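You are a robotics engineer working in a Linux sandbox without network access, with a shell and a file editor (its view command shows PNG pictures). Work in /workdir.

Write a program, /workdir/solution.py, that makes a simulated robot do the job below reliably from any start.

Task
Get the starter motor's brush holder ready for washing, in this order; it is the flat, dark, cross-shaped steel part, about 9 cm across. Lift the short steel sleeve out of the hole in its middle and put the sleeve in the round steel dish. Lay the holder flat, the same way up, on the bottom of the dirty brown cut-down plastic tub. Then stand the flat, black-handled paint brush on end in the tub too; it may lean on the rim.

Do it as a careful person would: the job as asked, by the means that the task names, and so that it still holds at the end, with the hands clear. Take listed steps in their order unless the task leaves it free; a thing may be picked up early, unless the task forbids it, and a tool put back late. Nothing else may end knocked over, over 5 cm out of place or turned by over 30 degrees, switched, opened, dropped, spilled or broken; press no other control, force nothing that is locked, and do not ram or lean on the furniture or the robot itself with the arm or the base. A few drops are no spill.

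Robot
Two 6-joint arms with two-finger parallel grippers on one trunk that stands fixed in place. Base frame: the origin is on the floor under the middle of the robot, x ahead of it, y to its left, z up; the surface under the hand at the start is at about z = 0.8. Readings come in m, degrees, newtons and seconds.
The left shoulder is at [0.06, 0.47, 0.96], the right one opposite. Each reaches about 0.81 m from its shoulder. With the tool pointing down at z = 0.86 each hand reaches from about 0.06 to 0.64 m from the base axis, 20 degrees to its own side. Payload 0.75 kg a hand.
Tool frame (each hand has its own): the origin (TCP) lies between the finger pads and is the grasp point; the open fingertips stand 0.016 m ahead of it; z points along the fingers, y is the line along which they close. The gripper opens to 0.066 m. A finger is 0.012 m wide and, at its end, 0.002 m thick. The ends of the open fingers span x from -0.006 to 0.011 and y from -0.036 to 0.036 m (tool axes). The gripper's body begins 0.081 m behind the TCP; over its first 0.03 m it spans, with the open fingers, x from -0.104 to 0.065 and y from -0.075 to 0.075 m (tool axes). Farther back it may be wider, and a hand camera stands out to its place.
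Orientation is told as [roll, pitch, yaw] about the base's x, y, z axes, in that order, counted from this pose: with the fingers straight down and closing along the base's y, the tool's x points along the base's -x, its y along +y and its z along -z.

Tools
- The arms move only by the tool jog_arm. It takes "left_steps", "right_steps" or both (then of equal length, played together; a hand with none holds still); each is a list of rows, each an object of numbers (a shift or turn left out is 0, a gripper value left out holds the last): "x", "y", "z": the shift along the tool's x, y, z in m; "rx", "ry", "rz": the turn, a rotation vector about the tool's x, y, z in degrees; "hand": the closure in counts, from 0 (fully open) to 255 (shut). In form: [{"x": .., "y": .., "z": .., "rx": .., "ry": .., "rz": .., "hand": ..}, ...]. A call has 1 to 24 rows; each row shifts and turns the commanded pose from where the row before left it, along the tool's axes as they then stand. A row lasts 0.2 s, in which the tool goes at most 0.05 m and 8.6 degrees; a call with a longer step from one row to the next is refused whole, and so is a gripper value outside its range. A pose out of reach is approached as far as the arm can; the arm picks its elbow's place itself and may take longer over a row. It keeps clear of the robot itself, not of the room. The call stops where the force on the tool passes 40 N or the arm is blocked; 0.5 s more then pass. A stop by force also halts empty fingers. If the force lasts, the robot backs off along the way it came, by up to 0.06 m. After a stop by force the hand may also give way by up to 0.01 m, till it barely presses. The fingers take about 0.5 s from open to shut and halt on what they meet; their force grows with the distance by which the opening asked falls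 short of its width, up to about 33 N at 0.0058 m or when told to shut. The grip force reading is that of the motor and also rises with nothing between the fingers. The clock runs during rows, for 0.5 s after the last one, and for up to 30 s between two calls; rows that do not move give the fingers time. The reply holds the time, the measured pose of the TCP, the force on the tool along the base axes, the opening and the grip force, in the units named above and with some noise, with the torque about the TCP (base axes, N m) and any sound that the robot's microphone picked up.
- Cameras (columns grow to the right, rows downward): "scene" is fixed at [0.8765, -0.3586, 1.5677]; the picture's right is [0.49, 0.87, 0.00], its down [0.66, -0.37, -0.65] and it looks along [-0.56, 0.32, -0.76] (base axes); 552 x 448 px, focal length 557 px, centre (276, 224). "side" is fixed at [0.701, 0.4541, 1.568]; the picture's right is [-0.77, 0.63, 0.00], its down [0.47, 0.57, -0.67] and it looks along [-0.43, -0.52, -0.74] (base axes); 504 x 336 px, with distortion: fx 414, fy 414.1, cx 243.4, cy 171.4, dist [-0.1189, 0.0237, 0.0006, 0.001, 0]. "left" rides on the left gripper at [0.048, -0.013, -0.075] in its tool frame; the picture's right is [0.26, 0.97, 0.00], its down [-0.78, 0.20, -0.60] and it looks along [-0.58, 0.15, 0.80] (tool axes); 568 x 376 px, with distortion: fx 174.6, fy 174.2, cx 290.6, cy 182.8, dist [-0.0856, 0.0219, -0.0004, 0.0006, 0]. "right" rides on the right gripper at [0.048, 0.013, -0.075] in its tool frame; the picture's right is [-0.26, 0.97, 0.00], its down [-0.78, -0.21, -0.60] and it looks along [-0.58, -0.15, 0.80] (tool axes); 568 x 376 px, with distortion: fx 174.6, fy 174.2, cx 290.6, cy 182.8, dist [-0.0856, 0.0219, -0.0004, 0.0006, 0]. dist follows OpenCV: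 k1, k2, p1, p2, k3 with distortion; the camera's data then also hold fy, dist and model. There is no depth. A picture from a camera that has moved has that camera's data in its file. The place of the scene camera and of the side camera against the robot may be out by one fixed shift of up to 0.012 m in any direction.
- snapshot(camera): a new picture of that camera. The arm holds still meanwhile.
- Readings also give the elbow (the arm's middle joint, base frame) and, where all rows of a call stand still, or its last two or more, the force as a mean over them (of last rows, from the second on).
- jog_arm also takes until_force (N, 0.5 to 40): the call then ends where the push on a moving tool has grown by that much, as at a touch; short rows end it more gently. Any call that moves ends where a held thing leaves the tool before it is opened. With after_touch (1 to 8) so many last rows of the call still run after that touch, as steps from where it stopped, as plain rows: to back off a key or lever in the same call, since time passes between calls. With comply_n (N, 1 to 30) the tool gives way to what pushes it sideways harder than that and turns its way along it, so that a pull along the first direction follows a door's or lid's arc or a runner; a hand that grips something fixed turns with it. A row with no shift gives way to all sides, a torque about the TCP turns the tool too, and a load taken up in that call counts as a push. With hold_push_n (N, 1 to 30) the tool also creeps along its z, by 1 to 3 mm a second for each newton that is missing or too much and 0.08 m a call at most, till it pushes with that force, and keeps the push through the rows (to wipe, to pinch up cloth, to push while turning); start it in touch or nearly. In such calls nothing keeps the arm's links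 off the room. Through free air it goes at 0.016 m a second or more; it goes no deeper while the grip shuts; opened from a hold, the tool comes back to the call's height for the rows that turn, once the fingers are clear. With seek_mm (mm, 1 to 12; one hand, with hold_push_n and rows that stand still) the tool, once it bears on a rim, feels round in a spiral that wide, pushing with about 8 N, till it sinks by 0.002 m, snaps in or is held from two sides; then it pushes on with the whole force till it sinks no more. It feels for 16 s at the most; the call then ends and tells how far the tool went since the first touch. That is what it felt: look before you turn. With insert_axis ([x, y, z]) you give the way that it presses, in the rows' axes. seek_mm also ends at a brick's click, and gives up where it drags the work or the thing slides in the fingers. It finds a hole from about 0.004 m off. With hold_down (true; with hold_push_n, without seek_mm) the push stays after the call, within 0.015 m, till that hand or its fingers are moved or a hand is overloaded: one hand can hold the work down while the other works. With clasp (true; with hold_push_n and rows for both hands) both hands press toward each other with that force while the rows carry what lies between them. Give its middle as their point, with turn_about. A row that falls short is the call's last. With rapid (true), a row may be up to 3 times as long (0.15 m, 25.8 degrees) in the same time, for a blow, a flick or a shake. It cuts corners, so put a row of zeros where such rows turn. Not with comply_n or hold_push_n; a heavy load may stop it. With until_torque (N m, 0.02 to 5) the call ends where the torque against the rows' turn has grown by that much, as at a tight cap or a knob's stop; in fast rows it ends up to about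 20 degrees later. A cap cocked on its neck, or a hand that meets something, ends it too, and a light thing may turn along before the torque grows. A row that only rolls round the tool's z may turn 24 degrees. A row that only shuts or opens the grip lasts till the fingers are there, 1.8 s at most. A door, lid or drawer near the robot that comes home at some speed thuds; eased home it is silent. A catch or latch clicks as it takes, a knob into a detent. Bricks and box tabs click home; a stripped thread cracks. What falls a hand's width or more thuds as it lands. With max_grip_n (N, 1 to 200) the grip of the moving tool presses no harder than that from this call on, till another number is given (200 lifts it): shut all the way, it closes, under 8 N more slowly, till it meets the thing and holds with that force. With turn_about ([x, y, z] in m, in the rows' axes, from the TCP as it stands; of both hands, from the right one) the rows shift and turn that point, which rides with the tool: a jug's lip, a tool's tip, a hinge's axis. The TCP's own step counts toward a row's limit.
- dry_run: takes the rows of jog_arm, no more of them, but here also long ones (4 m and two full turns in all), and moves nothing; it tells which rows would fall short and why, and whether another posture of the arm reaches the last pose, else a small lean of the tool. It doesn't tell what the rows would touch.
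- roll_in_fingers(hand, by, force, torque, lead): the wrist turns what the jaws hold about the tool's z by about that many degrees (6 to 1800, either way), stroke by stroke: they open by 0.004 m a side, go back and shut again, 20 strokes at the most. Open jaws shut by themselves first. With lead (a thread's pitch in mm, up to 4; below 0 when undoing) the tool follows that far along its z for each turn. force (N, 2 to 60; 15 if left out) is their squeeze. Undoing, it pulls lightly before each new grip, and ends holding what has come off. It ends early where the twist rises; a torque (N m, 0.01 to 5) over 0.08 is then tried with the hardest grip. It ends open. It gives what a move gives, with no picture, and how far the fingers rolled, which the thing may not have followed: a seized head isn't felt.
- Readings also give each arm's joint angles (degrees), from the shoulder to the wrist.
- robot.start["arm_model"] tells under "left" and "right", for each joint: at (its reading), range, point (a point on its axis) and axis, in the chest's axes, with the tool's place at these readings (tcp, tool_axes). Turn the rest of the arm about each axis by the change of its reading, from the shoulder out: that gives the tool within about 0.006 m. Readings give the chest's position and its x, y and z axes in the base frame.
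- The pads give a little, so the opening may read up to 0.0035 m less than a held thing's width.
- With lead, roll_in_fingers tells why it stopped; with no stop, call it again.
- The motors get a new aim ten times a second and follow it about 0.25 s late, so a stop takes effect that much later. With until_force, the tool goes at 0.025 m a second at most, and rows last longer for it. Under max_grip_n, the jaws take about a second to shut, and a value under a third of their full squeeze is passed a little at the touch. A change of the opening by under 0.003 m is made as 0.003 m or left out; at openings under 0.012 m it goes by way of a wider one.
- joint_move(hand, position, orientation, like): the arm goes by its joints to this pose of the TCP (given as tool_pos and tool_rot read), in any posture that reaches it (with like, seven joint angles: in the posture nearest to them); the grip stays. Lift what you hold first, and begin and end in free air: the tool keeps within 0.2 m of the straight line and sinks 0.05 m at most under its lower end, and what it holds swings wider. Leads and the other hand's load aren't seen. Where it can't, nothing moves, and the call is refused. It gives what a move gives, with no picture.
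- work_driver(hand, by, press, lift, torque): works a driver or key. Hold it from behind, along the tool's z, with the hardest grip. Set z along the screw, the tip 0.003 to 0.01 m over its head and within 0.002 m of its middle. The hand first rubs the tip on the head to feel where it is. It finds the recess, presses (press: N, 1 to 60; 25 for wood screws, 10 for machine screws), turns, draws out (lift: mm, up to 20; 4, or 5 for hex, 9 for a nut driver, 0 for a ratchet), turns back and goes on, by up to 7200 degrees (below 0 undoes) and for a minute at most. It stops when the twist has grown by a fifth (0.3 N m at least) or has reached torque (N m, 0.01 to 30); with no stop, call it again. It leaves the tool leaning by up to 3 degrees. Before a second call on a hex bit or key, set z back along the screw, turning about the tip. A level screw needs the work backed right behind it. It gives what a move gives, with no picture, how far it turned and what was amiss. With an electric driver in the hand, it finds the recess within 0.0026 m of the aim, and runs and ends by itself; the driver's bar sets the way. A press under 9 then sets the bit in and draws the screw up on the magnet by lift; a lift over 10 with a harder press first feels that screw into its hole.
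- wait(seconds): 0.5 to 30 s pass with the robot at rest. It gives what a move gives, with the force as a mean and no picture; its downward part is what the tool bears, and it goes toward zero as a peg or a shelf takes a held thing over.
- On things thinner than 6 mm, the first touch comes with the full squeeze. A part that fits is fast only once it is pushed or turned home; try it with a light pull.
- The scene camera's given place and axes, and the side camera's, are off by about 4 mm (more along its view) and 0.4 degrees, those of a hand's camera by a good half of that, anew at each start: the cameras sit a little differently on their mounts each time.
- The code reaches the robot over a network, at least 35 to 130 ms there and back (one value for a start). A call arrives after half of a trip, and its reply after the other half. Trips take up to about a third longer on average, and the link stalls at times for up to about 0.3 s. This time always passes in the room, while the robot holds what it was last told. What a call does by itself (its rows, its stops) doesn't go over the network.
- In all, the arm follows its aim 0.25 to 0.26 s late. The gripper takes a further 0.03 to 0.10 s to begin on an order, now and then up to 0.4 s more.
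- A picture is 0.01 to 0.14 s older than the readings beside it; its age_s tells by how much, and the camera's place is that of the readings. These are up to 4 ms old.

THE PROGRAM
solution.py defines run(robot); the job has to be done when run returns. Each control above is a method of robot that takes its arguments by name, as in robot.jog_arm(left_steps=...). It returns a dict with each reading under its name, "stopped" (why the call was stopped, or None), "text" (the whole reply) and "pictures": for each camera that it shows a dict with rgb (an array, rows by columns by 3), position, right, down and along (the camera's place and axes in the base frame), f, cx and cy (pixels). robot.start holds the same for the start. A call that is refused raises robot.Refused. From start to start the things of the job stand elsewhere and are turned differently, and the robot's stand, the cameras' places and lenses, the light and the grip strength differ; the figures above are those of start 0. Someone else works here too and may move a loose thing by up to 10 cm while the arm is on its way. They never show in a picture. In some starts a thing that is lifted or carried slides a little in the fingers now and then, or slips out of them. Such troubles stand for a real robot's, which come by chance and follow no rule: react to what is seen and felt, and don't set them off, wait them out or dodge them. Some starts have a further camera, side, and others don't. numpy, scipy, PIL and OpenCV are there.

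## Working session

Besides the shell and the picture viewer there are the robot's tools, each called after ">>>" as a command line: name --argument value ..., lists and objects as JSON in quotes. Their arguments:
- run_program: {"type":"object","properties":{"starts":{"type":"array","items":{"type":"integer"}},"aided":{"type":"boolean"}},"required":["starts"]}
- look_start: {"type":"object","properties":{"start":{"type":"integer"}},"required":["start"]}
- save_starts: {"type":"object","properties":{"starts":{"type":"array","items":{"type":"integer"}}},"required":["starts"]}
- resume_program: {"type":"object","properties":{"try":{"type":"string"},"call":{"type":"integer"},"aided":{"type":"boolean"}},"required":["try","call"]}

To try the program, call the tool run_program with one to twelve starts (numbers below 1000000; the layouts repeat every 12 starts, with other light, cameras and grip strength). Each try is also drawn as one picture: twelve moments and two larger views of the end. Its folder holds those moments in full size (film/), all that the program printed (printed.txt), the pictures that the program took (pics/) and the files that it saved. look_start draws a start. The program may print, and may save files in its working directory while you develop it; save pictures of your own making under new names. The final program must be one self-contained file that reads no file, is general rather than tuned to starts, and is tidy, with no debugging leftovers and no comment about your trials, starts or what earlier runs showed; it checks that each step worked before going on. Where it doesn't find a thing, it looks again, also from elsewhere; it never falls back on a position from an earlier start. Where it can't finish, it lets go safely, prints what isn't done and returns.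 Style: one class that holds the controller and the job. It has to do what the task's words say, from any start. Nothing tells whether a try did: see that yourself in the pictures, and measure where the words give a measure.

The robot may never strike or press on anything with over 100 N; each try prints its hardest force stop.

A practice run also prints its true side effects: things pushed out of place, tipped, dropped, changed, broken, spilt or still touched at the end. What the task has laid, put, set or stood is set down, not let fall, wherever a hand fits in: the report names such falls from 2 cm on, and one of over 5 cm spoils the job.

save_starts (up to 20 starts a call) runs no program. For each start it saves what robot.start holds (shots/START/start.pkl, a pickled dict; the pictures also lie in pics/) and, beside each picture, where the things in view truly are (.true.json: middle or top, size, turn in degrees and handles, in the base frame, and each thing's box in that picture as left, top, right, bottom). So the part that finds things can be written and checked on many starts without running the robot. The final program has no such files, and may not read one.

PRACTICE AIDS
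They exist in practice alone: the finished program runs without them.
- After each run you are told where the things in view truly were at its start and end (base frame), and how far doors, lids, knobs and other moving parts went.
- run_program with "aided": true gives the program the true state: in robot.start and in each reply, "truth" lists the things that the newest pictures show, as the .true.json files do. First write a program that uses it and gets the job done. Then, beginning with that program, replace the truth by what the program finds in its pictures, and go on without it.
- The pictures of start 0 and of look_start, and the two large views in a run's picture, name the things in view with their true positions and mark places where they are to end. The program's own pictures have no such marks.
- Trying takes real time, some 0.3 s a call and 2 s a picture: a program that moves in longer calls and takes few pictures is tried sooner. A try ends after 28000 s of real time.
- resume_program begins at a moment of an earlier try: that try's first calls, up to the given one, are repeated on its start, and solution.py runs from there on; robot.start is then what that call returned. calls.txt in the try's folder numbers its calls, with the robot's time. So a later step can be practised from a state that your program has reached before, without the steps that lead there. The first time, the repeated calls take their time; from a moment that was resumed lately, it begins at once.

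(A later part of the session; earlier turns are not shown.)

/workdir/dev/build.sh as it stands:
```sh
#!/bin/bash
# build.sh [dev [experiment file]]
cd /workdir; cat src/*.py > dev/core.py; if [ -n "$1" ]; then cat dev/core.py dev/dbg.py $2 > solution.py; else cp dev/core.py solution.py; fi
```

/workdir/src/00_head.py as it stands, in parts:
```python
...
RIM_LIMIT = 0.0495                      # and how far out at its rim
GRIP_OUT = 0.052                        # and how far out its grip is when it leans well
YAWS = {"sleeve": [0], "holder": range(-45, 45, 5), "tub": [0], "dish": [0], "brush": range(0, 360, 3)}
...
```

```bash
cd /workdir && sed -i 's/^GRIP_OUT = 0.052 /GRIP_OUT = 0.048 /' src/00_head.py && grep -n GRIP_OUT src/*.py && cat src/30_vision.py src/40_plan.py src/50_find.py && cat dev/gr.sh dev/dbg.py
```

```text
src/00_head.py:46:GRIP_OUT = 0.048                        # and how far out its grip is when it leans well
src/60_job.py:196:            lack = GRIP_OUT - np.hypot(*between(self.places["tub"], self.hand(arm))[:2])
    # ---------------------------------------------------------------- vision

    @staticmethod
    def make_shapes():
        """The edges of each thing; its origin lies in the middle of what it stands on."""
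        side, end, top = HOLDER.half - HOLDER.wall / 2, HOLDER.outer - HOLDER.wall / 2, HOLDER.height
        box = np.vstack([line((0.018, y, top), (end - 0.002, y, top), 8, HOLDER.wall) for y in (-side, side)]
                        + [line((end, 0.002 - side, top), (end, side - 0.002, top), 6, HOLDER.wall)])
        outline = [((-0.098, 0.0058), (-0.089, 0.007), 3), ((-0.084, 0.0073), (-0.028, 0.0058), 14),
                   ((-0.024, 0.0069), (0, 0.0185), 8), ((0.005, 0.0197), (0.012, 0.02), 3),
                   ((0.017, 0.021), (0.0515, 0.021), 10)]
        brush = [line((a[0], s * a[1], 0.011), (b[0], s * b[1], 0.011), count)
                 for a, b, count in outline for s in (-1, 1)]
        brush += [line((x, -half, 0.011), (x, half, 0.011), count)
                  for x, half, count in ((-0.0998, 0.003, 3), (0.0151, 0.018, 10), (0.0535, 0.018, 6))]
        return {
            "holder": np.vstack([placed(turn("z", angle), box) for angle in (0, 90, 180, 270)]),
            "sleeve": ring(SLEEVE.radius - SLEEVE.wall / 2, SLEEVE.height, 36, SLEEVE.wall),
            "tub": ring(TUB.radius, TUB.height, 90, 0.0016),
            "dish": np.vstack([ring(DISH.radius, DISH.height, 70), ring(DISH.floor_radius, DISH.floor, 50)]),
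            "brush": np.vstack(brush),
        }

    @staticmethod
    def finger_edges(opening):
        """The edges of both fingers that their own camera sees."""
        edges = []
        for s in (-1, 1):
            def inner(x, lean, back):
                return x + lean * back, s * (opening / 2 + 0.1033 * back), -back

            def outer(back):
                return 0.0048 + 0.205 * back, s * (opening / 2 + 0.0024 + 0.429 * back), -back

            edges += [line(inner(-0.005, -0.363, 0.003), inner(-0.005, -0.363, 0.06), 20),
                      line(inner(-0.003, 0, 0), inner(0.003, 0, 0), 5),
                      line(inner(0.005, 0.193, 0.008), inner(0.005, 0.193, 0.045), 12),
                      line(outer(0.003), outer(0.036), 14),
                      line(inner(0.0052, -0.367, 0.026), inner(0.0052, -0.367, 0.057), 10),
                      line(inner(-0.0047, 0.195, 0.026), inner(-0.0047, 0.195, 0.047), 10)]
        return np.vstack(edges)

    @staticmethod
    def finger_corners(opening, s):
        """Sections of one finger from its tip to its root, four corners each."""
        sections = ((0, -0.005, 0.005, 0.0024), (0.05, -0.0235, 0.015, 0.024), (0.058, -0.026, 0.0235, 0.027),
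                    (0.064, -0.028, 0.026, 0.028), (0.072, -0.029, 0.024, 0.028), (0.09, -0.023, 0.019, 0.028))
        return np.array([[(x, s * (opening / 2 + y), -back) for x in (rear, front) for y in (0.1033 * back, thick)]
                         for back, rear, front, thick in sections])

    @staticmethod
    def camera_pose(picture):
        pose = shift(*picture["position"])
        axes = np.array([picture[key] for key in ("right", "down", "along")], float).T
        pose[:3, :3] = Rotation.from_matrix(axes).as_matrix()
        return pose

    def make_view(self, camera, picture):
        """A picture with its camera's pose and lens, and a mask of what the fingers leave free."""
        rgb = np.asarray(picture["rgb"], np.float32)
        view = SimpleNamespace(
            pose=self.camera_pose(picture), image=np.sqrt(rgb + 4), free=np.ones(rgb.shape[:2], np.uint8),
            focal=np.array([picture["f"], picture.get("fy", picture["f"])]),
            centre=np.array([picture["cx"], picture["cy"]]) - 0.5,
            lens=np.array(picture.get("dist", np.zeros(5)), float), hand=None)
        if camera in SIDE:
            arm = self.arms[camera]
            view.hand = view.pose @ np.linalg.inv(arm.given_mount)
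            view.pose = view.hand @ arm.mount
            for s in (-1, 1):
                corners = self.finger_corners(self.width(arm), s)
                for near, far in zip(corners, corners[1:]):
                    self.hide(view, apply(view.hand, np.linspace(near, far, 6).reshape(-1, 3)))
            view.free[-len(rgb) // 4:] = 0
        view.free[[0, -1]] = view.free[:, [0, -1]] = 0
        view.free = cv2.erode(view.free, np.ones((5, 5), np.uint8))
        return view

    def hide(self, view, points):
        """Mask what lies behind the hull of these points."""
        pixels, ahead = self.project(view, points)
        if ahead.sum() > 2:
            cv2.fillConvexPoly(view.free, cv2.convexHull(pixels[ahead].round().astype(np.int32)), 0)

    def look(self, camera):
        return self.make_view(camera, self.call(self.robot.snapshot, camera=camera)["pictures"][camera])

    @staticmethod
    def project(view, points):
        """The pixels of points, and which of the points lie within the lens's field."""
        local = (points - view.pose[:3, 3]) @ view.pose[:3, :3]
        ahead = local[..., 2] > np.hypot(local[..., 0], local[..., 1]) / 3
        x, y = (np.where(ahead, local[..., i] / np.maximum(local[..., 2], 1e-6), 3) for i in (0, 1))
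        k1, k2, p1, p2, k3 = view.lens
        r = x * x + y * y
        gain = 1 + r * (k1 + r * (k2 + r * k3))
        bent = np.stack([x * gain + 2 * p1 * x * y + p2 * (r + 2 * x * x),
                         y * gain + 2 * p2 * x * y + p1 * (r + 2 * y * y)], -1)
        return bent * view.focal + view.centre, ahead

    @staticmethod
    def sample(image, pixels, method=cv2.INTER_LINEAR):
        pixels = pixels.astype(np.float32)
        return cv2.remap(image, pixels[..., 0], pixels[..., 1], method)

    def shown(self, view, points):
        """Which points lie in the unmasked part of a view."""
        pixels, ahead = self.project(view, points)
        return ahead & (self.sample(view.free, pixels[None], cv2.INTER_NEAREST)[0] > 0)

    def grain(self, view, cells):
        """How the picture's edges run at each of a grid of points: the cosine and the sine of twice
        their direction, which fade where there is no clear edge, and whether the point is seen."""
        pixels, ahead = self.project(view, cells)
        free = cv2.erode(self.sample(view.free, pixels, cv2.INTER_NEAREST) * ahead, np.ones((3, 3), np.uint8))
        if not free[:, 1:].any():
            return np.zeros((3, *free.shape), np.float32)
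        zoom = np.median(np.linalg.norm(np.diff(pixels, axis=1), axis=-1)[free[:, 1:] > 0])
        flat = self.sample(cv2.GaussianBlur(view.image, (0, 0), max(0.5, 0.5 * zoom)), pixels)
        gx, gy = cv2.Scharr(flat, -1, 1, 0), cv2.Scharr(flat, -1, 0, 1)
        xx, yy, xy = (cv2.GaussianBlur(part.sum(-1), (0, 0), 0.9) for part in (gx * gx, gy * gy, gx * gy))
        weight = free / (xx + yy + 3 * np.median((xx + yy)[free > 0]) + 1e-6)
        return np.stack([(yy - xx) * weight, -2 * xy * weight, free]).astype(np.float32)

    def search(self, view, edges, plane, area, yaws, cell, keep=3, cover=0.7):
        """The poses on a plane at which a shape's edges run most like those in the picture.
        The score falls where less of the shape is seen than the share cover."""
        margin = int(np.hypot(edges[:, 0], edges[:, 1]).max() / cell) + 2
        xs, ys = (np.arange(low - margin * cell, high + margin * cell, cell) for low, high in (area[:2], area[2:]))
        grains = {z: self.grain(view, apply(plane, np.stack(np.broadcast_arrays(xs[None], ys[:, None], z), -1)))
                  for z in set(edges[:, 2])}
        rows, columns = len(ys) - 2 * margin, len(xs) - 2 * margin
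        best, best_yaw = np.zeros((rows, columns), np.float32), np.zeros((rows, columns))
        for yaw in yaws:
            total, count = np.zeros((2, rows, columns), np.float32)
            for (x, y, _, dx, dy, _, _), z in zip(placed(turn("z", yaw), edges), edges[:, 2]):
                row, column = margin + int(round(y / cell)), margin + int(round(x / cell))
                part = grains[z][:, row:row + rows, column:column + columns]
                total += part[0] * np.float32(dx * dx - dy * dy) + part[1] * np.float32(2 * dx * dy)
                count += part[2]
            score = total / np.maximum(count, cover * len(edges))
            best_yaw[score > best] = yaw
            best = np.maximum(best, score)
        peaks = np.argwhere((best == ndimage.maximum_filter(best, 9)) & (best > 0))
        peaks = sorted(map(tuple, peaks), key=lambda peak: -best[peak])[:keep]
        return [(float(best[r, c]), plane @ shift(xs[margin + c], ys[margin + r]) @ turn("z", best_yaw[r, c]))
                for r, c in peaks]

    def match(self, view, edges, span):
        """For each edge sample: where it should be seen, its normal there, how far along that
        normal the picture's strongest such edge lies within span pixels, and its strength."""
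        pixels = self.project(view, edges[:, :3])[0]
        along = self.project(view, edges[:, :3] + 1e-4 * edges[:, 3:6])[0] - pixels
        along /= np.linalg.norm(along, axis=1, keepdims=True) + 1e-12
        normal = along[:, ::-1] * [1, -1]
        thickness = view.focal[0] * edges[:, 6] / np.linalg.norm(edges[:, :3] - view.pose[:3, 3], axis=1)
        gap = np.where(edges[:, 6] > 0, np.maximum(1.6, 0.6 * thickness + 0.9), 0.8)[:, None]
        offsets = np.arange(-span, span + 0.01, 0.25)

        def profile(extra):
            points = pixels[:, None] + normal[:, None] * (offsets + extra)[..., None]
            return np.mean([self.sample(view.image, points + k * along[:, None], cv2.INTER_CUBIC)
                            for k in (-1.5, 0, 1.5)], axis=0)

        low, middle, high = profile(-gap), profile(0 * gap), profile(gap)
        strip = (middle - (low + high) / 2 - 0.25 * np.abs(high - low)).mean(-1)
        step = np.sqrt(((high - low) ** 2).mean(-1))
        response = ndimage.gaussian_filter1d(np.where(edges[:, 6:] > 0, strip, step), 2, axis=1)
        index = (response * (1 - 0.4 * (offsets / span) ** 2)).argmax(1)
        return pixels, normal, offsets[index], response[np.arange(len(edges)), index]

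    def refine(self, view, edges, pose, sigma, rest=None, cover=0.7):
        """Fit a shape's pose to a picture. sigma tells how far each of its six freedoms may
        plausibly lie from the pose rest. Gives the pose and the share of edges that were found."""
        rest = pose if rest is None else rest
        sigma = np.array(sigma, float)
        probes = np.diag([1e-4] * 3 + [0.05] * 3)
        for span in (4, 3, 2, 2, 1.5):
            seen = edges[self.shown(view, apply(pose, edges[:, :3]))]
            if len(seen) < 0.35 * cover * len(edges):
                return pose, 0.0
            pixels, normal, offset, strength = self.match(view, placed(pose, seen), span)
            slopes = np.array([((self.project(view, apply(pose @ nudge(probe), seen[:, :3]))[0] - pixels) * normal)
                               .sum(1) / probe.sum() for probe in probes]).T * sigma
            trust = np.clip(strength / (np.median(strength) + 1e-6), 0.01, 1) * min(1, 40 / len(seen))
            away, step = between(rest, pose) / sigma, np.zeros(6)
            for scale in (span, span / 2, 0.6, 0.5, 0.5):
                weights = trust / (0.16 * (1 + ((offset - slopes @ step) / scale) ** 2))
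                step = np.linalg.solve(slopes.T * weights @ slopes + np.eye(6), slopes.T * weights @ offset - away)
            pose = pose @ nudge(step * sigma)
        offset = self.match(view, placed(pose, seen), 4)[2]
        return pose, float((np.abs(offset) <= 1).sum() / max(len(seen), 0.85 * cover * len(edges)))

    def calibrate(self, arm, picture):
        """Find where the hand's camera sits from how it sees its own open fingers."""
        edges = self.finger_edges(self.width(arm))
        view = self.make_view(arm.name, picture)
        view.free[:] = 1
        starts = grid((-0.003, 0, 0.003), (-0.003, 0, 0.003), (-0.005, 0, 0.005))
        pose, share = max((self.refine(view, edges, view.hand @ shift(*start), [0.004] * 3 + [0.3] * 3, rest=view.hand)
                           for start in starts), key=lambda fit: fit[1])
        if share > 0.6:
            arm.mount = np.linalg.inv(pose) @ view.pose

    # ---------------------------------------------------------------- planning

    def hand_points(self, arm):
        """Points on the half open fingers, on their rail and on the two camera housings."""
        sections = [self.finger_corners(0.04, s) for s in (-1, 1)]
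        fingers = [np.linspace(corners[:-1], corners[1:], 5).reshape(-1, 3) for corners in sections]
        plates = [grid(np.linspace(*xs, 6), np.linspace(*ys, count), -back) for xs, ys, count, back in (
            ((-0.0335, 0.0205), (-0.075, 0.075), 16, 0.092),
            ((0.0385, 0.0605), (0.002 * arm.side, 0.024 * arm.side), 3, 0.088),
            ((-0.1135, -0.0535), (-0.023, 0.023), 6, 0.124))]
        return np.vstack(fingers + plates)

    def cups(self):
        return [(self.places[name], cup) for name, cup in CUPS.items() if name in self.places]

    def resting(self, name):
        """A thing's pose, made level unless it leans."""
        place = self.places[name]
        return place if slope(place) > LEANING else level(place)

    def headroom(self, arm, pose):
        """How far a hand and its load are over the least height at which they may travel."""
        points = arm.points
        if self.load and self.load.arm is arm:
            points = np.vstack([points, apply(self.load.pose, OUTLINES[self.load.name])])
        points = apply(pose, points)
        ground = np.full(len(points), 0.04)
        for place, cup in self.cups():
            beside = np.hypot(*(points - place[:3, 3])[:, :2].T) - cup.radius - 0.035
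            if cup is TUB:
                beside = np.minimum(beside, place[0, 3] + cup.radius - points[:, 0])    # unknown things lie behind it
            ground = np.maximum(ground, cup.height + 0.024 - np.maximum(beside, 0))
        if "brush" in self.places and not self.load:
            tip = apply(self.places["brush"], (-BRUSH.length / 2, 0, 0))
            beside = np.hypot(*(points - tip)[:, :2].T) - 0.04
            ground = np.maximum(ground, tip[2] - TABLE + 0.024 - 3 * np.maximum(beside, 0))
        return (points[:, 2] - TABLE - ground).min()

    def clearance(self, arm, pose):
        """The least distance of a hand from the walls of the tub and the dish, and of its body from the table."""
        points = apply(pose, arm.points) - [0, 0, TABLE]
        gaps = [points[arm.points[:, 2] < -0.08, 2].min()]
        for place, cup in self.cups():
            beside = np.hypot(*(points - place[:3, 3])[:, :2].T) - cup.radius
            gaps.append(np.hypot(beside, np.maximum(points[:, 2] - cup.height, 0)).min())
< truncated lines 252-291 >
...       strain = self.strain(arm, [place @ turn("z", side) @ pose for pose in grasp.stages + [grasp.pose]])
                cost = strain + grasp.bother + min(onward, DETOUR) + DETOUR * (strain > BEARABLE)
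                options.append((cost, arm, side, grasp))
        return min(options, key=lambda option: option[0])

    def free_spots(self, name):
        """Poses between the places where things were seen to lie, each with a cost for being crowded."""
        others = np.vstack([apply(place, OUTLINES[other]) for other, place in self.places.items() if other != name])
        points = {tuple(np.round((share * first + (1 - share) * second) / 0.03) * 0.03)
                  for first in self.bench for second in self.bench for share in (0.25, 0.5)}
        spots = [shift(*point, TABLE) @ turn("z", yaw) for point in sorted(points) for yaw in range(0, 360, 30)]
        rooms = [distance.cdist(apply(spot, OUTLINES[name])[:, :2], others[:, :2]).min() for spot in spots]
        return [((max(0.06 - room, 0) / 0.015) ** 2, spot) for room, spot in zip(rooms, spots) if room > 0.03]

    def lookouts(self, point, elevation, span):
        """The free arms' poses from which their cameras have a point in plain view, easiest first,
        each with the bearing of the camera from the point."""
        options = []
        for arm in self.arms.values():
            if self.load and self.load.arm is arm:
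                continue
            for azimuth in range(0, 360, 30):
                for roll in range(0, 360, 45):
                    pose = shift(*point) @ turn("zy", azimuth, -90 - elevation) @ shift(z=-span) \
                        @ turn("zx", roll, -18) @ np.linalg.inv(arm.mount)
                    strain = self.strain(arm, [pose])
                    if strain < 1 and self.headroom(arm, pose) > 0:
                        travel = np.abs(self.inverse(arm, pose) - self.joints(arm)).max()
                        options.append((strain + travel / 100 + arm.parked, arm, azimuth, pose))
        return [option[1:] for option in sorted(options, key=lambda option: option[0])]

    # ---------------------------------------------------------------- finding things

    def find(self, view, name, plane, reach, yaws, cell, heights=(0,), keep=1, cover=0.7):
        """Fits of a shape around a pose, best first; their quality runs from 0 to 2."""
        area = reach if np.ndim(reach) else (-reach, reach, -reach, reach)
        tilt = 0.3 if view.hand is None or name == "brush" else 3      # the brush's outline hides its tilt
        sigma = [0.02, 0.02, 0.004 if view.hand is None else 0.008, tilt, tilt, 10]
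        edges, fits = self.shapes[name], []
        for height in heights:
            for score, start in self.search(view, edges, plane @ shift(z=height), area, yaws, cell, keep, cover):
                twists = (0, -4, 4) if name == "brush" else (0,)
                pose, share = max((self.refine(view, edges, start @ turn("z", twist), sigma, cover=cover)
                                   for twist in twists), key=lambda fit: fit[1])
                fits.append(SimpleNamespace(pose=pose, quality=score + share))
        return sorted(fits, key=lambda fit: -fit.quality)

    def outside_cups(self, name, fits):
        others = [(place, cup) for place, cup in self.cups() if place is not self.places.get(name)]
        return [fit for fit in fits if all(apart(fit.pose, place) > cup.radius for place, cup in others)]

    def glances(self, point, elevation, span, count):
        """Hand cameras' views of a point, each from another side."""
        taken = []
        for arm, azimuth, pose in self.lookouts(point, elevation, span):
            if len(taken) < count and all(abs(wrap(azimuth - other)) > 50 for other in taken):
                taken.append(azimuth)
                self.bring(arm, pose, opening=OPEN)
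                yield self.look(arm.name)

    def accept(self, name, fits, least):
        """Take the best fit for a thing's place if it is good enough, else count the thing as lost."""
        best = max(fits, key=lambda fit: fit.quality, default=None)
        if not best or best.quality < least:
            self.lost.add(name)
            return False
        self.places[name] = best.pose
        self.lost.discard(name)
        return True

    def survey(self, views, name):
        """Look for a thing all over the bench in these views, and tell if it was found."""
        fits = [fit for view in views
                for fit in self.find(view, name, shift(z=TABLE), BENCH, YAWS[name], 0.002, keep=4)]
        if not self.accept(name, self.outside_cups(name, fits), SURE):
            return False
        self.places[name] = level(self.places[name])
        self.bench.append(self.places[name][:2, 3])
        return True

    def locate(self, name):
        """Find a thing if it is lost: near its last place, in all cameras, then from all over the bench."""
        def seen_around(point, count):
            return any(self.survey([view], name) for view in self.glances((*point, TABLE), 70, 0.26, count))

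        if name not in self.lost or name in self.places and seen_around(self.places[name][:2, 3], 1):
            return
        for arm in self.arms.values():
            self.park(arm)
        if self.survey([self.look(camera) for camera in self.cameras], name):
            return
        if not any(seen_around((np.mean(BENCH[:2]), y), 2) for y in np.linspace(*BENCH[2:], 6)[1:-1]):
            raise Setback(f"the {name} was not found")

    def sight(self, view, name):
        """Measure a thing's pose with a hand's camera, and tell if it was anywhere near its last place."""
        guess = self.places[name]
        if self.load:
            self.hide(view, apply(view.hand @ self.load.pose, OUTLINES[self.load.name]))
        yaws = [0] if len(YAWS[name]) == 1 else range(-12, 13, 3)
        heights = (-0.016, -0.008, 0, 0.008, 0.016) if name == "tub" else (-0.006, 0, 0.006)
        cover = np.clip(0.9 * self.shown(view, apply(guess, self.shapes[name][:, :3])).mean(), 0.3, 0.7)
        fits = self.find(view, name, guess, 0.03, yaws, 0.0012, heights, cover=cover)
        if not fits or fits[0].quality < SURE:
            fits += self.outside_cups(name, self.find(view, name, guess, 0.14, YAWS[name], 0.0018, keep=3))
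        return self.accept(name, fits, LIKELY)

    def track(self, arm, name):
        """Look at a thing that a hand closes in on; it is a setback if it has gone or moved far."""
        guess = self.places[name]
        if not self.sight(self.look(arm.name), name):
            raise Setback(f"the {name} is not where it was")
        step = between(guess, self.places[name])
        if np.hypot(*step[:2]) > 0.04 or abs(step[5]) > 20:
            raise Setback(f"the {name} has been moved")

    def hide_wall(self, view, place, cup):
        """Mask what a cup's near wall hides."""
        rim, foot = (apply(place, ring(cup.radius, z, 32)[:, :3]) for z in (cup.height, 0))
        free = view.free.copy()
        self.hide(view, rim)
        mouth = free - view.free
        self.hide(view, np.vstack([rim, foot]))
        view.free |= mouth

    def find_lying(self, view, name, place, cup):
        """Fits of a thing on a cup's floor."""
        floor = place @ shift(z=cup.floor)
        return [fit for fit in self.find(view, name, floor, cup.floor_radius, YAWS[name], 0.0012, keep=3)
                if apart(fit.pose, floor) < cup.floor_radius - 0.01]

    def find_standing(self, view, name, place, cup):
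        """Fits of the brush as it may lean on the tub's rim, with its foot on the floor or on the holder."""
        edges, area, starts = self.shapes[name], (-0.005, 0.005, -0.014, 0.014), []
        stances = [(0, lean) for lean in (8, 15, 26, 40, 52)] + [(HOLDER.height, lean) for lean in (30, 42, 50, 57)]
        for azimuth, (height, lean), face in product(range(0, 360, 15), stances, (0, 180)):
            out = RIM_LIMIT - BRUSH.thickness / 2 - (cup.height - cup.floor - height) * np.tan(np.radians(lean))
            pose = place @ turn("z", azimuth) @ standing(out, height, lean, face)
            eye = apply(np.linalg.inv(pose), view.pose[:3, 3])
            if eye[2] > 0.45 * np.linalg.norm(eye):
                starts += self.search(view, edges, pose, area, range(-12, 13, 3), 0.0015, keep=1, cover=0.6)
        fits = [self.refine(view, edges, start, [0.002, 0.006, 0.002, 5, 4, 5], cover=0.6)
                for _, start in sorted(starts, key=lambda start: -start[0])[:12]]
        flip = shift(z=BRUSH.thickness) @ turn("x", 180)        # both faces are alike; the upper one is the top
        return [SimpleNamespace(pose=pose @ flip if pose[2, 2] < 0 else pose, quality=score + share)
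                for pose, share in fits
                for score, _ in self.search(view, edges, pose, (-0.001, 0.001) * 2, [0], 0.001, keep=1, cover=0.6)]
#!/bin/bash
for d in /workdir/runs/$1_*; do echo "$(basename $d | sed 's/.*start//'): $(grep -E -B2 "GRIP" $d/log.txt | grep -E "GRIP|find tub" | sed -E 's/ *find tub r0.03 ([0-9.]*).*/q\1/; s/ *find tub r0.14.*/W/; s/ *GRIP (ok )?seen//; s/true/T/' | tr '\n' ' ' | sed 's/ q/ | q/g') => $(grep 'TRUE brush' $d/log.txt | tail -1 | sed -E 's/.*tilt ([0-9]*) z \[([0-9.]*).*/\1 \2/')"; done


np.set_printoptions(precision=1,suppress=True,linewidth=200)
import time as _time,pickle as _pickle
NM={'holder':'brush holder','tub':'cut-down tub','dish':'steel parts dish','brush':'paint brush','sleeve':'keeper sleeve'}
def fmt(p): return f"{(p[:3,3]*1e3).round(1)} yaw {bearing(p[:2,0]):.1f} slope {slope(p):.1f}"
def log(*a):
    with open('log.txt','a') as f: print(*a,file=f)
class Spy:
    def __init__(s,r): s.r=r;s.start=r.start;s.Refused=r.Refused;s.n=0;s.TR={};s.t=0;s.see(r.start)
    def see(s,rep):
        s.t=rep.get('time',s.t)
        for t in rep.get('truth',[]):
            k={v:k for k,v in NM.items()}.get(t['name'])
            if not k: continue
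            o=s.TR.get(k)
            if o is None or np.abs(np.subtract(o['centre'],t['centre'])).max()>.0015 or abs(o['tilt']-t['tilt'])>1 or abs(wrap(o['yaw']-t['yaw']))>3:
                s.TR[k]=t;log(f"         TRUE {k} {t['centre']} yaw {t['yaw']} tilt {t['tilt']} z {t.get('foot_top_z')}")
    def __getattr__(s,n):
        def call(**k):
            rep=getattr(s.r,n)(**k);s.n+=1;s.see(rep);return rep
        return call
class Dev(WashJob):
    VIEWS=[]
    def rep(s,arm,goal,tag):
        h=s.hand(arm);r=s.reading
        log(f"{s.robot.n:3d} {tag:8s} {arm.name[0]} t{r['time']:.0f} at {(h[:3,3]*1e3).round(0)} err {(h[:3,3]-goal[:3,3])*1e3} {between(goal,h)[3:]} q {s.joints(arm).round(0)} F {r[arm.name+'_contact_force']} w {s.width(arm)} {r['stopped'] or ''}")
    def straight(s,arm,goal,*a,**k):
        try: super().straight(arm,goal,*a,**k)
        finally: s.rep(arm,goal,'straight')
    def swing(s,arm,goal,*a,**k):
        try: super().swing(arm,goal,*a,**k)
        finally: s.rep(arm,goal,'swing')
    def fingers(s,arm,opening,*a,**k):
        h=s.hand(arm)
        try: super().fingers(arm,opening,*a,**k)
        finally: s.rep(arm,h,f'grip {opening:.3f}')
    def look(s,camera):
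        v=super().look(camera);log(f"{s.robot.n:3d} look {camera}");v.call=s.robot.n;v.camera=camera
        s.VIEWS.append({k:x for k,x in vars(v).items() if k not in('image','free')}|dict(width=s.width(s.arms[camera]) if camera in SIDE else None,places=dict(s.places),load=s.load and (s.load.name,s.load.arm.name,s.load.pose),truth=dict(s.robot.TR)))
        _pickle.dump(s.VIEWS,open('views.pkl','wb'));return v
    def find(s,view,name,plane,reach,*a,**k):
        t=_time.time();F=super().find(view,name,plane,reach,*a,**k)
        log(f"      find {name} r{reach if not np.ndim(reach) else 'all'} "+(f"{F[0].quality:.2f} {fmt(F[0].pose)} next {[round(f.quality,2) for f in F[1:] if apart(f.pose,F[0].pose)>.01][:2]}" if F else 'none')+f" {_time.time()-t:.1f}s");return F
    def pick(s,step,P):
        m=s.mark(step.name);c,arm,side,g=s.best_grasp(s.resting(m),P);b=s.resting(m)@turn('z',side)
        log(f"PLAN {step.name} {arm.name} side {side} tilt {180-slope(g.pose):.0f} flip {int(g.pose[0,0]>0)} pick {s.strain(arm,[b@p for p in g.stages+[g.pose]]):.2f} place {s.best_way(arm,step,g)[0]:.2f}");super().pick(step,P)
    DR=[]
    def drive(s,arm,path,opening=None,touching=False,**k):
        b=s.joints(arm);super().drive(arm,path,opening,touching,**k)
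        s.DR.append(dict(arm=arm.name,call=s.robot.n,before=b,path=np.array(path),aim=arm.aim.copy(),after=s.joints(arm),touching=touching,load=s.load and s.load.name,F=s.reading[arm.name+'_contact_force']));_pickle.dump(s.DR,open('drives.pkl','wb'))
    def find_standing(s,v,n,place,cup):
        F=super().find_standing(v,n,place,cup);f=max(F,key=lambda f:f.quality,default=None)
        if f: p=np.linalg.inv(place)@f.pose;log('   STANDING',f"lean {np.degrees(np.arccos(-p[2,0])):.1f} q {f.quality:.2f} centre {apply(p,(0,0,.0065))*1e3}")
        return F
    def is_placed(s,step,arm=None):
        r=super().is_placed(step,arm);log('   PLACED',step.name,r);return r
    def note(s,arm):
        T=s.robot.TR;M=np.linalg.inv(s.places['tub'])@s.hand(arm)@s.load.pose;foot=apply(M,(.0985,0,.0065));c=apply(M,(0,0,.0065));t=''
        if 'brush' in T: t=f"| centre err {1e3*(c-np.array(T['brush']['centre'])+[*T['tub']['centre'][:2],TABLE])} lean err {slope(M)-T['brush']['tilt']:.1f}"
        log('   NOTE foot r %.1f z %.1f az %.0f lean %.1f'%(1e3*np.hypot(*foot[:2]),1e3*foot[2]-4,bearing(foot),slope(M)-90),t)
    def track(s,arm,name):
        super().track(arm,name)
        if s.load and s.load.name=='brush': s.note(arm)
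    def carry(s,pose,pace=None,**k):
        super().carry(pose,pace,**k)
        if s.load.name=='brush' and pace==.003: s.note(s.load.arm)
    def sight(s,view,name):
        r=super().sight(view,name)
        if s.load and s.load.name=='brush' and 'brush' in s.robot.TR:
            T=s.robot.TR;b=T['brush'];g=between(s.places['tub'],s.hand(s.load.arm))[:3];y=np.radians(b['yaw']);h=abs(np.cos(np.radians(b['tilt'])))
            top=np.array([-np.cos(y)*h,-np.sin(y)*h,np.sqrt(1-h*h)]);c=np.array(b['centre'])-[*T['tub']['centre'][:2],TABLE];tg=c+.04*top;f=c-.0985*top;u=tg[:2]/np.hypot(*tg[:2])
            if g[2]<.16: log(f"   GRIP {'ok' if r else 'LOST'} seen {1e3*np.hypot(*g[:2]):.0f}/{1e3*g[2]:.0f} true {1e3*np.hypot(*tg[:2]):.0f}/{1e3*tg[2]:.0f} L{np.degrees(np.arcsin(top[:2]@u)):.0f} f{1e3*f[:2]@u:.0f} z{1e3*(b['foot_top_z'][0]-.804):.0f} t{T['tub']['tilt']}")
        return r
    def attempt(s,step):
        log('ATTEMPT',step.name)
        try: super().attempt(step)
        except Setback as e: log('SETBACK',e);raise
    def calibrate(s,arm,p):
        super().calibrate(arm,p);log('cal',arm.name,between(arm.given_mount,arm.mount)*[1e3,1e3,1e3,1,1,1])
def run(robot):
    s=Dev(Spy(robot));s.work();s.look('scene')
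```

```bash
cd /workdir && dev/build.sh dev && python -c "import ast;ast.parse(open('solution.py').read())"
```

```text
(no output)
```

>>> run_program --starts '[124,125,126,127,128,129,130,131]' --aided true

```text
start 124: the program ran to its end; ended at 160 s after 77 calls; force stops 0; side effects: none; picture: runs/029_start124/film.png
truly, at the start (base frame, m): keeper sleeve middle [0.41, 0.0, 0.809], turned -90.0 degrees; dish top [0.383, 0.245, 0.814], turned 50.0 degrees; brush holder middle [0.41, 0.0, 0.806], turned -90.0 degrees; wash tub top [0.55, 0.02, 0.804], turned -90.0 degrees; paint brush middle [0.496, -0.145, 0.806], turned -24.0 degrees; cut-down tub middle [0.55, 0.02, 0.837], turned -90.0 degrees; steel parts dish middle [0.383, 0.245, 0.821], turned 50.0 degrees
truly, at the end (base frame, m): keeper sleeve middle [0.385, 0.243, 0.823], turned -57.0 degrees; dish top [0.383, 0.245, 0.814], turned 50.0 degrees; brush holder middle [0.566, 0.018, 0.81], turned -123.0 degrees; wash tub top [0.553, 0.02, 0.804], turned -90.0 degrees; paint brush middle [0.504, 0.005, 0.9], turned 15.0 degrees; cut-down tub middle [0.553, 0.02, 0.837], turned -90.0 degrees; steel parts dish middle [0.383, 0.245, 0.821], turned 50.0 degrees
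truly, parts that move: centre plate turns from 0 (shut) to 360 (open) degrees: 0 at the start, 0 to 0 on the way, 0 at the end; shift fork turns from 0 (shut) to 22 (open) degrees: -0 at the start, -0 to -0 on the way, -0 at the end; drive pinion slides from 0 (shut) to 15 (open) mm: -0 at the start, -0 to -0 on the way, -0 at the end; spring coil slides from 0 (shut) to 5 (open) mm: 0 at the start, 0 to 0 on the way, 0 at the end; spray trigger turns from 0 (shut) to 16 (open) degrees: -0 at the start, -0 to -0 on the way, -0 at the end

start 125: the program ran to its end; ended at 164 s after 81 calls; force stops 0; side effects: none; picture: runs/029_start125/film.png
truly, at the start (base frame, m): keeper sleeve middle [0.36, -0.1, 0.809], turned -90.0 degrees; dish top [0.352, 0.123, 0.814], turned -78.0 degrees; brush holder middle [0.36, -0.1, 0.806], turned -90.0 degrees; wash tub top [0.5, -0.08, 0.804], turned -90.0 degrees; paint brush middle [0.441, -0.352, 0.806], turned 62.0 degrees; cut-down tub middle [0.5, -0.08, 0.837], turned -90.0 degrees; steel parts dish middle [0.352, 0.123, 0.821], turned -78.0 degrees; scrap of emery cloth middle [0.612, -0.265, 0.806], its own corners [[0.596, -0.222, 0.805], [0.592, -0.307, 0.807], [0.629, -0.308, 0.806], [0.632, -0.224, 0.807]], 94% lying open; carbon brush middle [0.628, -0.358, 0.811], turned -80.0 degrees; carbon brush middle [0.64, -0.322, 0.811], turned 10.0 degrees; starter armature middle [0.691, -0.16, 0.834], turned -131.0 degrees; solenoid plunger middle [0.672, -0.255, 0.813], turned -80.0 degrees; shift fork middle [0.717, -0.138, 0.868], turned to -0.0 degrees (shut 0.0, open 22.0)
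truly, at the end (base frame, m): keeper sleeve middle [0.351, 0.123, 0.823], turned -77.0 degrees; dish top [0.352, 0.123, 0.814], turned -78.0 degrees; brush holder middle [0.517, -0.079, 0.81], turned -58.0 degrees; wash tub top [0.503, -0.079, 0.804], turned -89.0 degrees; paint brush middle [0.452, -0.066, 0.899], turned -9.0 degrees; cut-down tub middle [0.503, -0.079, 0.837], turned -89.0 degrees; steel parts dish middle [0.352, 0.123, 0.821], turned -78.0 degrees; tester switch middle [0.618, 0.432, 0.824], turned to -17.9 degrees (shut -18.0, open 18.0); carbon brush middle [0.628, -0.358, 0.811], turned -80.0 degrees; scrap of emery cloth middle [0.612, -0.265, 0.806], its own corners [[0.596, -0.222, 0.805], [0.592, -0.307, 0.807], [0.629, -0.308, 0.806], [0.632, -0.224, 0.807]], 94% lying open; carbon brush middle [0.64, -0.322, 0.811], turned 10.0 degrees
truly, parts that move: shift fork turns from 0 (shut) to 22 (open) degrees: -0 at the start, -0 to -0 on the way, -0 at the end; centre plate turns from 0 (shut) to 360 (open) degrees: 0 at the start, 0 to 0 on the way, 0 at the end; drive pinion slides from 0 (shut) to 15 (open) mm: -0 at the start, -0 to -0 on the way, -0 at the end; tester switch turns from -18 (shut) to 18 (open) degrees: -17.9 at the start, -17.9 to -17.9 on the way, -17.9 at the end; spring coil slides from 0 (shut) to 5 (open) mm: 0 at the start, 0 to 0 on the way, 0 at the end; spray trigger turns from 0 (shut) to 16 (open) degrees: -0 at the start, -0 to -0 on the way, -0 at the end

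start 126: the program ran to its end; ended at 240 s after 119 calls; force stops 0; side effects: none; picture: runs/029_start126/film.png
truly, at the start (base frame, m): keeper sleeve middle [0.36, -0.05, 0.809], turned -90.0 degrees; dish top [0.34, 0.155, 0.814], turned 54.0 degrees; brush holder middle [0.36, -0.05, 0.806], turned -90.0 degrees; wash tub top [0.5, -0.03, 0.804], turned -90.0 degrees; paint brush middle [0.361, -0.272, 0.806], turned 32.0 degrees; cut-down tub middle [0.5, -0.03, 0.837], turned -90.0 degrees; steel parts dish middle [0.34, 0.155, 0.821], turned 54.0 degrees; scrap of emery cloth middle [0.612, -0.215, 0.806], its own corners [[0.596, -0.172, 0.805], [0.592, -0.257, 0.807], [0.629, -0.258, 0.806], [0.632, -0.174, 0.807]], 94% lying open
truly, at the end (base frame, m): keeper sleeve middle [0.338, 0.154, 0.823], turned -81.0 degrees; dish top [0.34, 0.155, 0.814], turned 54.0 degrees; brush holder middle [0.481, 0.043, 0.81], turned -51.0 degrees; wash tub top [0.473, 0.033, 0.804], turned -89.0 degrees; paint brush middle [0.462, -0.013, 0.902], turned 79.0 degrees; cut-down tub middle [0.473, 0.033, 0.837], turned -89.0 degrees; steel parts dish middle [0.34, 0.155, 0.821], turned 54.0 degrees; tester switch middle [0.618, 0.482, 0.824], turned to -17.9 degrees (shut -18.0, open 18.0); carbon brush middle [0.628, -0.308, 0.811], turned -80.0 degrees; scrap of emery cloth middle [0.612, -0.215, 0.806], its own corners [[0.596, -0.172, 0.805], [0.592, -0.257, 0.807], [0.629, -0.258, 0.806], [0.632, -0.174, 0.807]], 94% lying open; carbon brush middle [0.64, -0.272, 0.811], turned 10.0 degrees
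truly, parts that move: centre plate turns from 0 (shut) to 360 (open) degrees: 0 at the start, 0 to 0 on the way, 0 at the end; shift fork turns from 0 (shut) to 22 (open) degrees: -0 at the start, -0 to -0 on the way, -0 at the end; drive pinion slides from 0 (shut) to 15 (open) mm: -0 at the start, -0 to -0 on the way, -0 at the end; tester switch turns from -18 (shut) to 18 (open) degrees: -17.9 at the start, -17.9 to -17.9 on the way, -17.9 at the end; spray trigger turns from 0 (shut) to 16 (open) degrees: -0 at the start, -0 to -0 on the way, -0 at the end
Setback: the right arm was stopped: stopped in row 6 (right hand): the held thing left the tool; the commanded pose is now the measured one.
Setback: the holder slipped out of the fingers.
Setback: the brush has to be taken in another grasp.

start 127: the program ran to its end; ended at 153 s after 77 calls; force stops 0; side effects: none; picture: runs/029_start127/film.png
truly, at the start (base frame, m): keeper sleeve middle [0.36, -0.1, 0.809], turned -90.0 degrees; dish top [0.393, 0.114, 0.814], turned 24.0 degrees; brush holder middle [0.36, -0.1, 0.806], turned -90.0 degrees; wash tub top [0.5, -0.08, 0.804], turned -90.0 degrees; paint brush middle [0.372, -0.276, 0.806], turned -81.0 degrees; cut-down tub middle [0.5, -0.08, 0.837], turned -90.0 degrees; steel parts dish middle [0.393, 0.114, 0.821], turned 24.0 degrees; scrap of emery cloth middle [0.612, -0.265, 0.806], its own corners [[0.596, -0.222, 0.805], [0.592, -0.307, 0.807], [0.629, -0.308, 0.806], [0.632, -0.224, 0.807]], 94% lying open
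truly, at the end (base frame, m): keeper sleeve middle [0.395, 0.115, 0.823], turned -27.0 degrees; dish top [0.393, 0.114, 0.814], turned 24.0 degrees; brush holder middle [0.512, -0.066, 0.81], turned -75.0 degrees; wash tub top [0.503, -0.075, 0.804], turned -89.0 degrees; paint brush middle [0.482, -0.122, 0.9], turned 78.0 degrees; cut-down tub middle [0.503, -0.075, 0.837], turned -89.0 degrees; steel parts dish middle [0.393, 0.114, 0.821], turned 24.0 degrees; carbon brush middle [0.628, -0.358, 0.811], turned -80.0 degrees; scrap of emery cloth middle [0.612, -0.265, 0.806], its own corners [[0.596, -0.222, 0.805], [0.592, -0.307, 0.807], [0.629, -0.308, 0.806], [0.632, -0.224, 0.807]], 94% lying open; carbon brush middle [0.64, -0.322, 0.811], turned 10.0 degrees
truly, parts that move: centre plate turns from 0 (shut) to 360 (open) degrees: 0 at the start, 0 to 0 on the way, 0 at the end; shift fork turns from 0 (shut) to 22 (open) degrees: -0 at the start, -0 to -0 on the way, -0 at the end; drive pinion slides from 0 (shut) to 15 (open) mm: -0 at the start, -0 to -0 on the way, -0 at the end; tester switch turns from -18 (shut) to 18 (open) degrees: -17.9 at the start, -17.9 to -17.9 on the way, -17.9 at the end; spring coil slides from 0 (shut) to 5 (open) mm: 0 at the start, 0 to 0 on the way, 0 at the end; spray trigger turns from 0 (shut) to 16 (open) degrees: -0 at the start, -0 to -0 on the way, -0 at the end

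start 128: the program ran to its end; ended at 157 s after 78 calls; force stops 0; side effects: none; picture: runs/029_start128/film.png
truly, at the start (base frame, m): keeper sleeve middle [0.46, 0.0, 0.809], turned -90.0 degrees; dish top [0.525, 0.21, 0.814], turned -122.0 degrees; brush holder middle [0.46, 0.0, 0.806], turned -90.0 degrees; wash tub top [0.584, -0.056, 0.804], turned -9.0 degrees; paint brush middle [0.469, -0.269, 0.806], turned -174.0 degrees; cut-down tub middle [0.584, -0.056, 0.837], turned -9.0 degrees; steel parts dish middle [0.525, 0.21, 0.821], turned -122.0 degrees
truly, at the end (base frame, m): keeper sleeve middle [0.527, 0.209, 0.823], turned -57.0 degrees; dish top [0.525, 0.21, 0.814], turned -122.0 degrees; brush holder middle [0.595, -0.043, 0.81], turned -69.0 degrees; wash tub top [0.583, -0.05, 0.804], turned -16.0 degrees; paint brush middle [0.557, -0.089, 0.902], turned 68.0 degrees; cut-down tub middle [0.583, -0.05, 0.837], turned -16.0 degrees; steel parts dish middle [0.525, 0.21, 0.821], turned -122.0 degrees
truly, parts that move: centre plate turns from 0 (shut) to 360 (open) degrees: 0 at the start, 0 to 0 on the way, 0 at the end; shift fork turns from 0 (shut) to 22 (open) degrees: -0 at the start, -0 to -0 on the way, -0 at the end; drive pinion slides from 0 (shut) to 15 (open) mm: -0 at the start, -0 to -0 on the way, -0 at the end; spring coil slides from 0 (shut) to 5 (open) mm: 0 at the start, 0 to 0 on the way, 0 at the end

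start 129: the program ran to its end; ended at 159 s after 77 calls; force stops 0; side effects: none; picture: runs/029_start129/film.png
truly, at the start (base frame, m): keeper sleeve middle [0.41, -0.05, 0.809], turned -90.0 degrees; dish top [0.517, 0.22, 0.814], turned -38.0 degrees; brush holder middle [0.41, -0.05, 0.806], turned -90.0 degrees; wash tub top [0.55, -0.03, 0.804], turned -90.0 degrees; paint brush middle [0.432, -0.306, 0.806], turned -42.0 degrees; cut-down tub middle [0.55, -0.03, 0.837], turned -90.0 degrees; steel parts dish middle [0.517, 0.22, 0.821], turned -38.0 degrees; scrap of emery cloth middle [0.662, -0.215, 0.806], its own corners [[0.646, -0.172, 0.805], [0.642, -0.257, 0.807], [0.679, -0.258, 0.806], [0.682, -0.174, 0.807]], 94% lying open
truly, at the end (base frame, m): keeper sleeve middle [0.516, 0.218, 0.823], turned -60.0 degrees; dish top [0.517, 0.22, 0.814], turned -38.0 degrees; brush holder middle [0.548, -0.007, 0.81], turned -52.0 degrees; wash tub top [0.541, -0.018, 0.804], turned -86.0 degrees; paint brush middle [0.527, -0.066, 0.901], turned 75.0 degrees; cut-down tub middle [0.541, -0.018, 0.837], turned -86.0 degrees; steel parts dish middle [0.517, 0.22, 0.821], turned -38.0 degrees
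truly, parts that move: centre plate turns from 0 (shut) to 360 (open) degrees: 0 at the start, 0 to 0 on the way, 0 at the end; shift fork turns from 0 (shut) to 22 (open) degrees: -0 at the start, -0 to -0 on the way, -0 at the end; drive pinion slides from 0 (shut) to 15 (open) mm: -0 at the start, -0 to -0 on the way, -0 at the end; spring coil slides from 0 (shut) to 5 (open) mm: 0 at the start, 0 to 0 on the way, 0 at the end; spray trigger turns from 0 (shut) to 16 (open) degrees: -0 at the start, -0 to -0 on the way, -0 at the end

start 130: the program ran to its end; ended at 203 s after 102 calls; force stops 0; side effects: none; picture: runs/029_start130/film.png
truly, at the start (base frame, m): keeper sleeve middle [0.41, -0.05, 0.809], turned -90.0 degrees; dish top [0.448, 0.187, 0.814], turned 129.0 degrees; brush holder middle [0.41, -0.05, 0.806], turned -90.0 degrees; wash tub top [0.518, -0.106, 0.804], turned 1.0 degrees; paint brush middle [0.419, -0.274, 0.806], turned 32.0 degrees; cut-down tub middle [0.518, -0.106, 0.837], turned 1.0 degrees; steel parts dish middle [0.448, 0.187, 0.821], turned 129.0 degrees; scrap of emery cloth middle [0.662, -0.215, 0.806], its own corners [[0.646, -0.172, 0.805], [0.642, -0.257, 0.807], [0.679, -0.258, 0.806], [0.682, -0.174, 0.807]], 94% lying open
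truly, at the end (base frame, m): keeper sleeve middle [0.448, 0.185, 0.823], turned -61.0 degrees; dish top [0.448, 0.187, 0.814], turned 129.0 degrees; brush holder middle [0.512, -0.089, 0.81], turned -76.0 degrees; wash tub top [0.505, -0.102, 0.804], turned 7.0 degrees; paint brush middle [0.483, -0.149, 0.898], turned 82.0 degrees; cut-down tub middle [0.505, -0.102, 0.837], turned 7.0 degrees; steel parts dish middle [0.448, 0.187, 0.821], turned 129.0 degrees
truly, parts that move: centre plate turns from 0 (shut) to 360 (open) degrees: 0 at the start, 0 to 0 on the way, 0 at the end; shift fork turns from 0 (shut) to 22 (open) degrees: -0 at the start, -0 to -0 on the way, -0 at the end; drive pinion slides from 0 (shut) to 15 (open) mm: -0 at the start, -0 to -0 on the way, -0 at the end; spring coil slides from 0 (shut) to 5 (open) mm: 0 at the start, 0 to 0 on the way, 0 at the end
Setback: the brush has to be taken in another grasp.

start 131: the program ran to its end; ended at 164 s after 84 calls; force stops 0; side effects: none; picture: runs/029_start131/film.png
truly, at the start (base frame, m): keeper sleeve middle [0.41, 0.0, 0.809], turned -90.0 degrees; dish top [0.345, 0.269, 0.814], turned 178.0 degrees; brush holder middle [0.41, 0.0, 0.806], turned -90.0 degrees; wash tub top [0.55, 0.02, 0.804], turned -90.0 degrees; paint brush middle [0.386, -0.168, 0.806], turned -55.0 degrees; cut-down tub middle [0.55, 0.02, 0.837], turned -90.0 degrees; steel parts dish middle [0.345, 0.269, 0.821], turned 178.0 degrees
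truly, at the end (base frame, m): keeper sleeve middle [0.343, 0.268, 0.823], turned -82.0 degrees; dish top [0.345, 0.269, 0.814], turned 178.0 degrees; brush holder middle [0.549, 0.005, 0.81], turned -138.0 degrees; wash tub top [0.539, 0.013, 0.804], turned -91.0 degrees; paint brush middle [0.489, 0.013, 0.901], turned -3.0 degrees; cut-down tub middle [0.539, 0.013, 0.837], turned -91.0 degrees; steel parts dish middle [0.345, 0.269, 0.821], turned 178.0 degrees
truly, parts that move: centre plate turns from 0 (shut) to 360 (open) degrees: 0 at the start, 0 to 0 on the way, 0 at the end; shift fork turns from 0 (shut) to 22 (open) degrees: -0 at the start, -0 to -0 on the way, -0 at the end; drive pinion slides from 0 (shut) to 15 (open) mm: -0 at the start, -0 to -0 on the way, -0 at the end; tester switch turns from -18 (shut) to 18 (open) degrees: -17.9 at the start, -17.9 to -17.9 on the way, -17.9 at the end; spring coil slides from 0 (shut) to 5 (open) mm: 0 at the start, 0 to 0 on the way, 0 at the end; spray trigger turns from 0 (shut) to 16 (open) degrees: -0 at the start, -0 to -0 on the way, -0 at the end
```

```bash
cd /workdir && dev/gr.sh 029; grep -n -E "TRUE (tub|holder)|SETBACK|ATTEMPT" runs/029_start126/log.txt | head -60
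```

```text
124: q1.62  48/145 T 51/141 L11 f25 z0 t0  => 107 0.804
125: q1.57  41/141 T 45/146 L8 f27 z2 t0 | q1.45  48/141 T 51/145 L11 f26 z3 t0  => 109 0.803
126: q1.81  48/141 T 54/142 L8 f34 z0 t1  => 100 0.804
127: q1.77  40/146 T 44/142 L10 f20 z1 t0 | q1.76  48/145 T 52/141 L13 f21 z1 t0  => 108 0.803
128: q1.68  49/141 T 52/142 L9 f31 z0 t0  => 99 0.804
129: q1.67  5/156 T 10/160 L-3 f18 z17 t0 | q1.51  50/139 T 56/141 L12 f27 z0 t0  => 104 0.804
130: q1.85  40/142 T 45/142 L10 f22 z0 t0 | q1.84  44/140 T 50/141 L13 f20 z1 t1 | q1.80  45/140 T 54/140 L15 f19 z1 t1 | q1.79  47/139 T 58/139 L17 f18 z1 t3  => 110 0.802
131:  => 106 0.804
2:         TRUE holder [0.36, -0.05, 0.806] yaw -90.0 tilt 0 z [0.8, 0.813]
4:         TRUE tub [0.5, -0.03, 0.837] yaw -90.0 tilt 0 z [0.8, 0.874]
24:ATTEMPT sleeve
59:ATTEMPT holder
72:         TRUE holder [0.361, -0.048, 0.806] yaw -90.0 tilt 0 z [0.8, 0.813]
73:         TRUE holder [0.36, -0.05, 0.806] yaw -91.0 tilt 0 z [0.8, 0.813]
75:         TRUE holder [0.36, -0.053, 0.83] yaw -91.0 tilt 1 z [0.823, 0.837]
77:         TRUE holder [0.375, -0.053, 0.806] yaw -85.0 tilt 0 z [0.8, 0.813]
79:SETBACK the right arm was stopped: stopped in row 6 (right hand): the held thing left the tool; the commanded pose is now the measured one
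80:ATTEMPT holder
81:SETBACK the holder slipped out of the fingers
82:ATTEMPT holder
84:         TRUE tub [0.478, 0.032, 0.837] yaw -90.0 tilt 0 z [0.8, 0.874]
116:         TRUE holder [0.375, -0.054, 0.834] yaw -84.0 tilt 0 z [0.828, 0.841]
118:         TRUE holder [0.378, -0.055, 0.906] yaw -84.0 tilt 1 z [0.899, 0.914]
120:         TRUE holder [0.453, 0.023, 0.909] yaw -50.0 tilt 0 z [0.903, 0.916]
124:         TRUE holder [0.473, 0.027, 0.886] yaw -50.0 tilt 0 z [0.879, 0.892]
128:         TRUE holder [0.478, 0.031, 0.841] yaw -50.0 tilt 5 z [0.832, 0.851]
130:         TRUE holder [0.483, 0.036, 0.82] yaw -50.0 tilt 6 z [0.81, 0.83]
132:         TRUE holder [0.485, 0.039, 0.812] yaw -49.0 tilt 3 z [0.804, 0.82]
134:         TRUE holder [0.485, 0.039, 0.81] yaw -49.0 tilt 0 z [0.804, 0.817]
143:ATTEMPT brush
168:SETBACK the brush has to be taken in another grasp
169:ATTEMPT brush
198:         TRUE holder [0.48, 0.03, 0.81] yaw -46.0 tilt 0 z [0.804, 0.817]
200:         TRUE tub [0.474, 0.024, 0.837] yaw -87.0 tilt 0 z [0.8, 0.874]
209:         TRUE holder [0.485, 0.046, 0.81] yaw -54.0 tilt 0 z [0.804, 0.817]
211:         TRUE tub [0.477, 0.036, 0.837] yaw -92.0 tilt 0 z [0.8, 0.874]
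217:         TRUE holder [0.481, 0.045, 0.811] yaw -51.0 tilt 1 z [0.804, 0.818]
219:         TRUE tub [0.474, 0.035, 0.838] yaw -89.0 tilt 1 z [0.8, 0.876]
225:         TRUE holder [0.481, 0.043, 0.81] yaw -51.0 tilt 0 z [0.804, 0.817]
226:         TRUE tub [0.473, 0.033, 0.837] yaw -89.0 tilt 0 z [0.8, 0.874]
```

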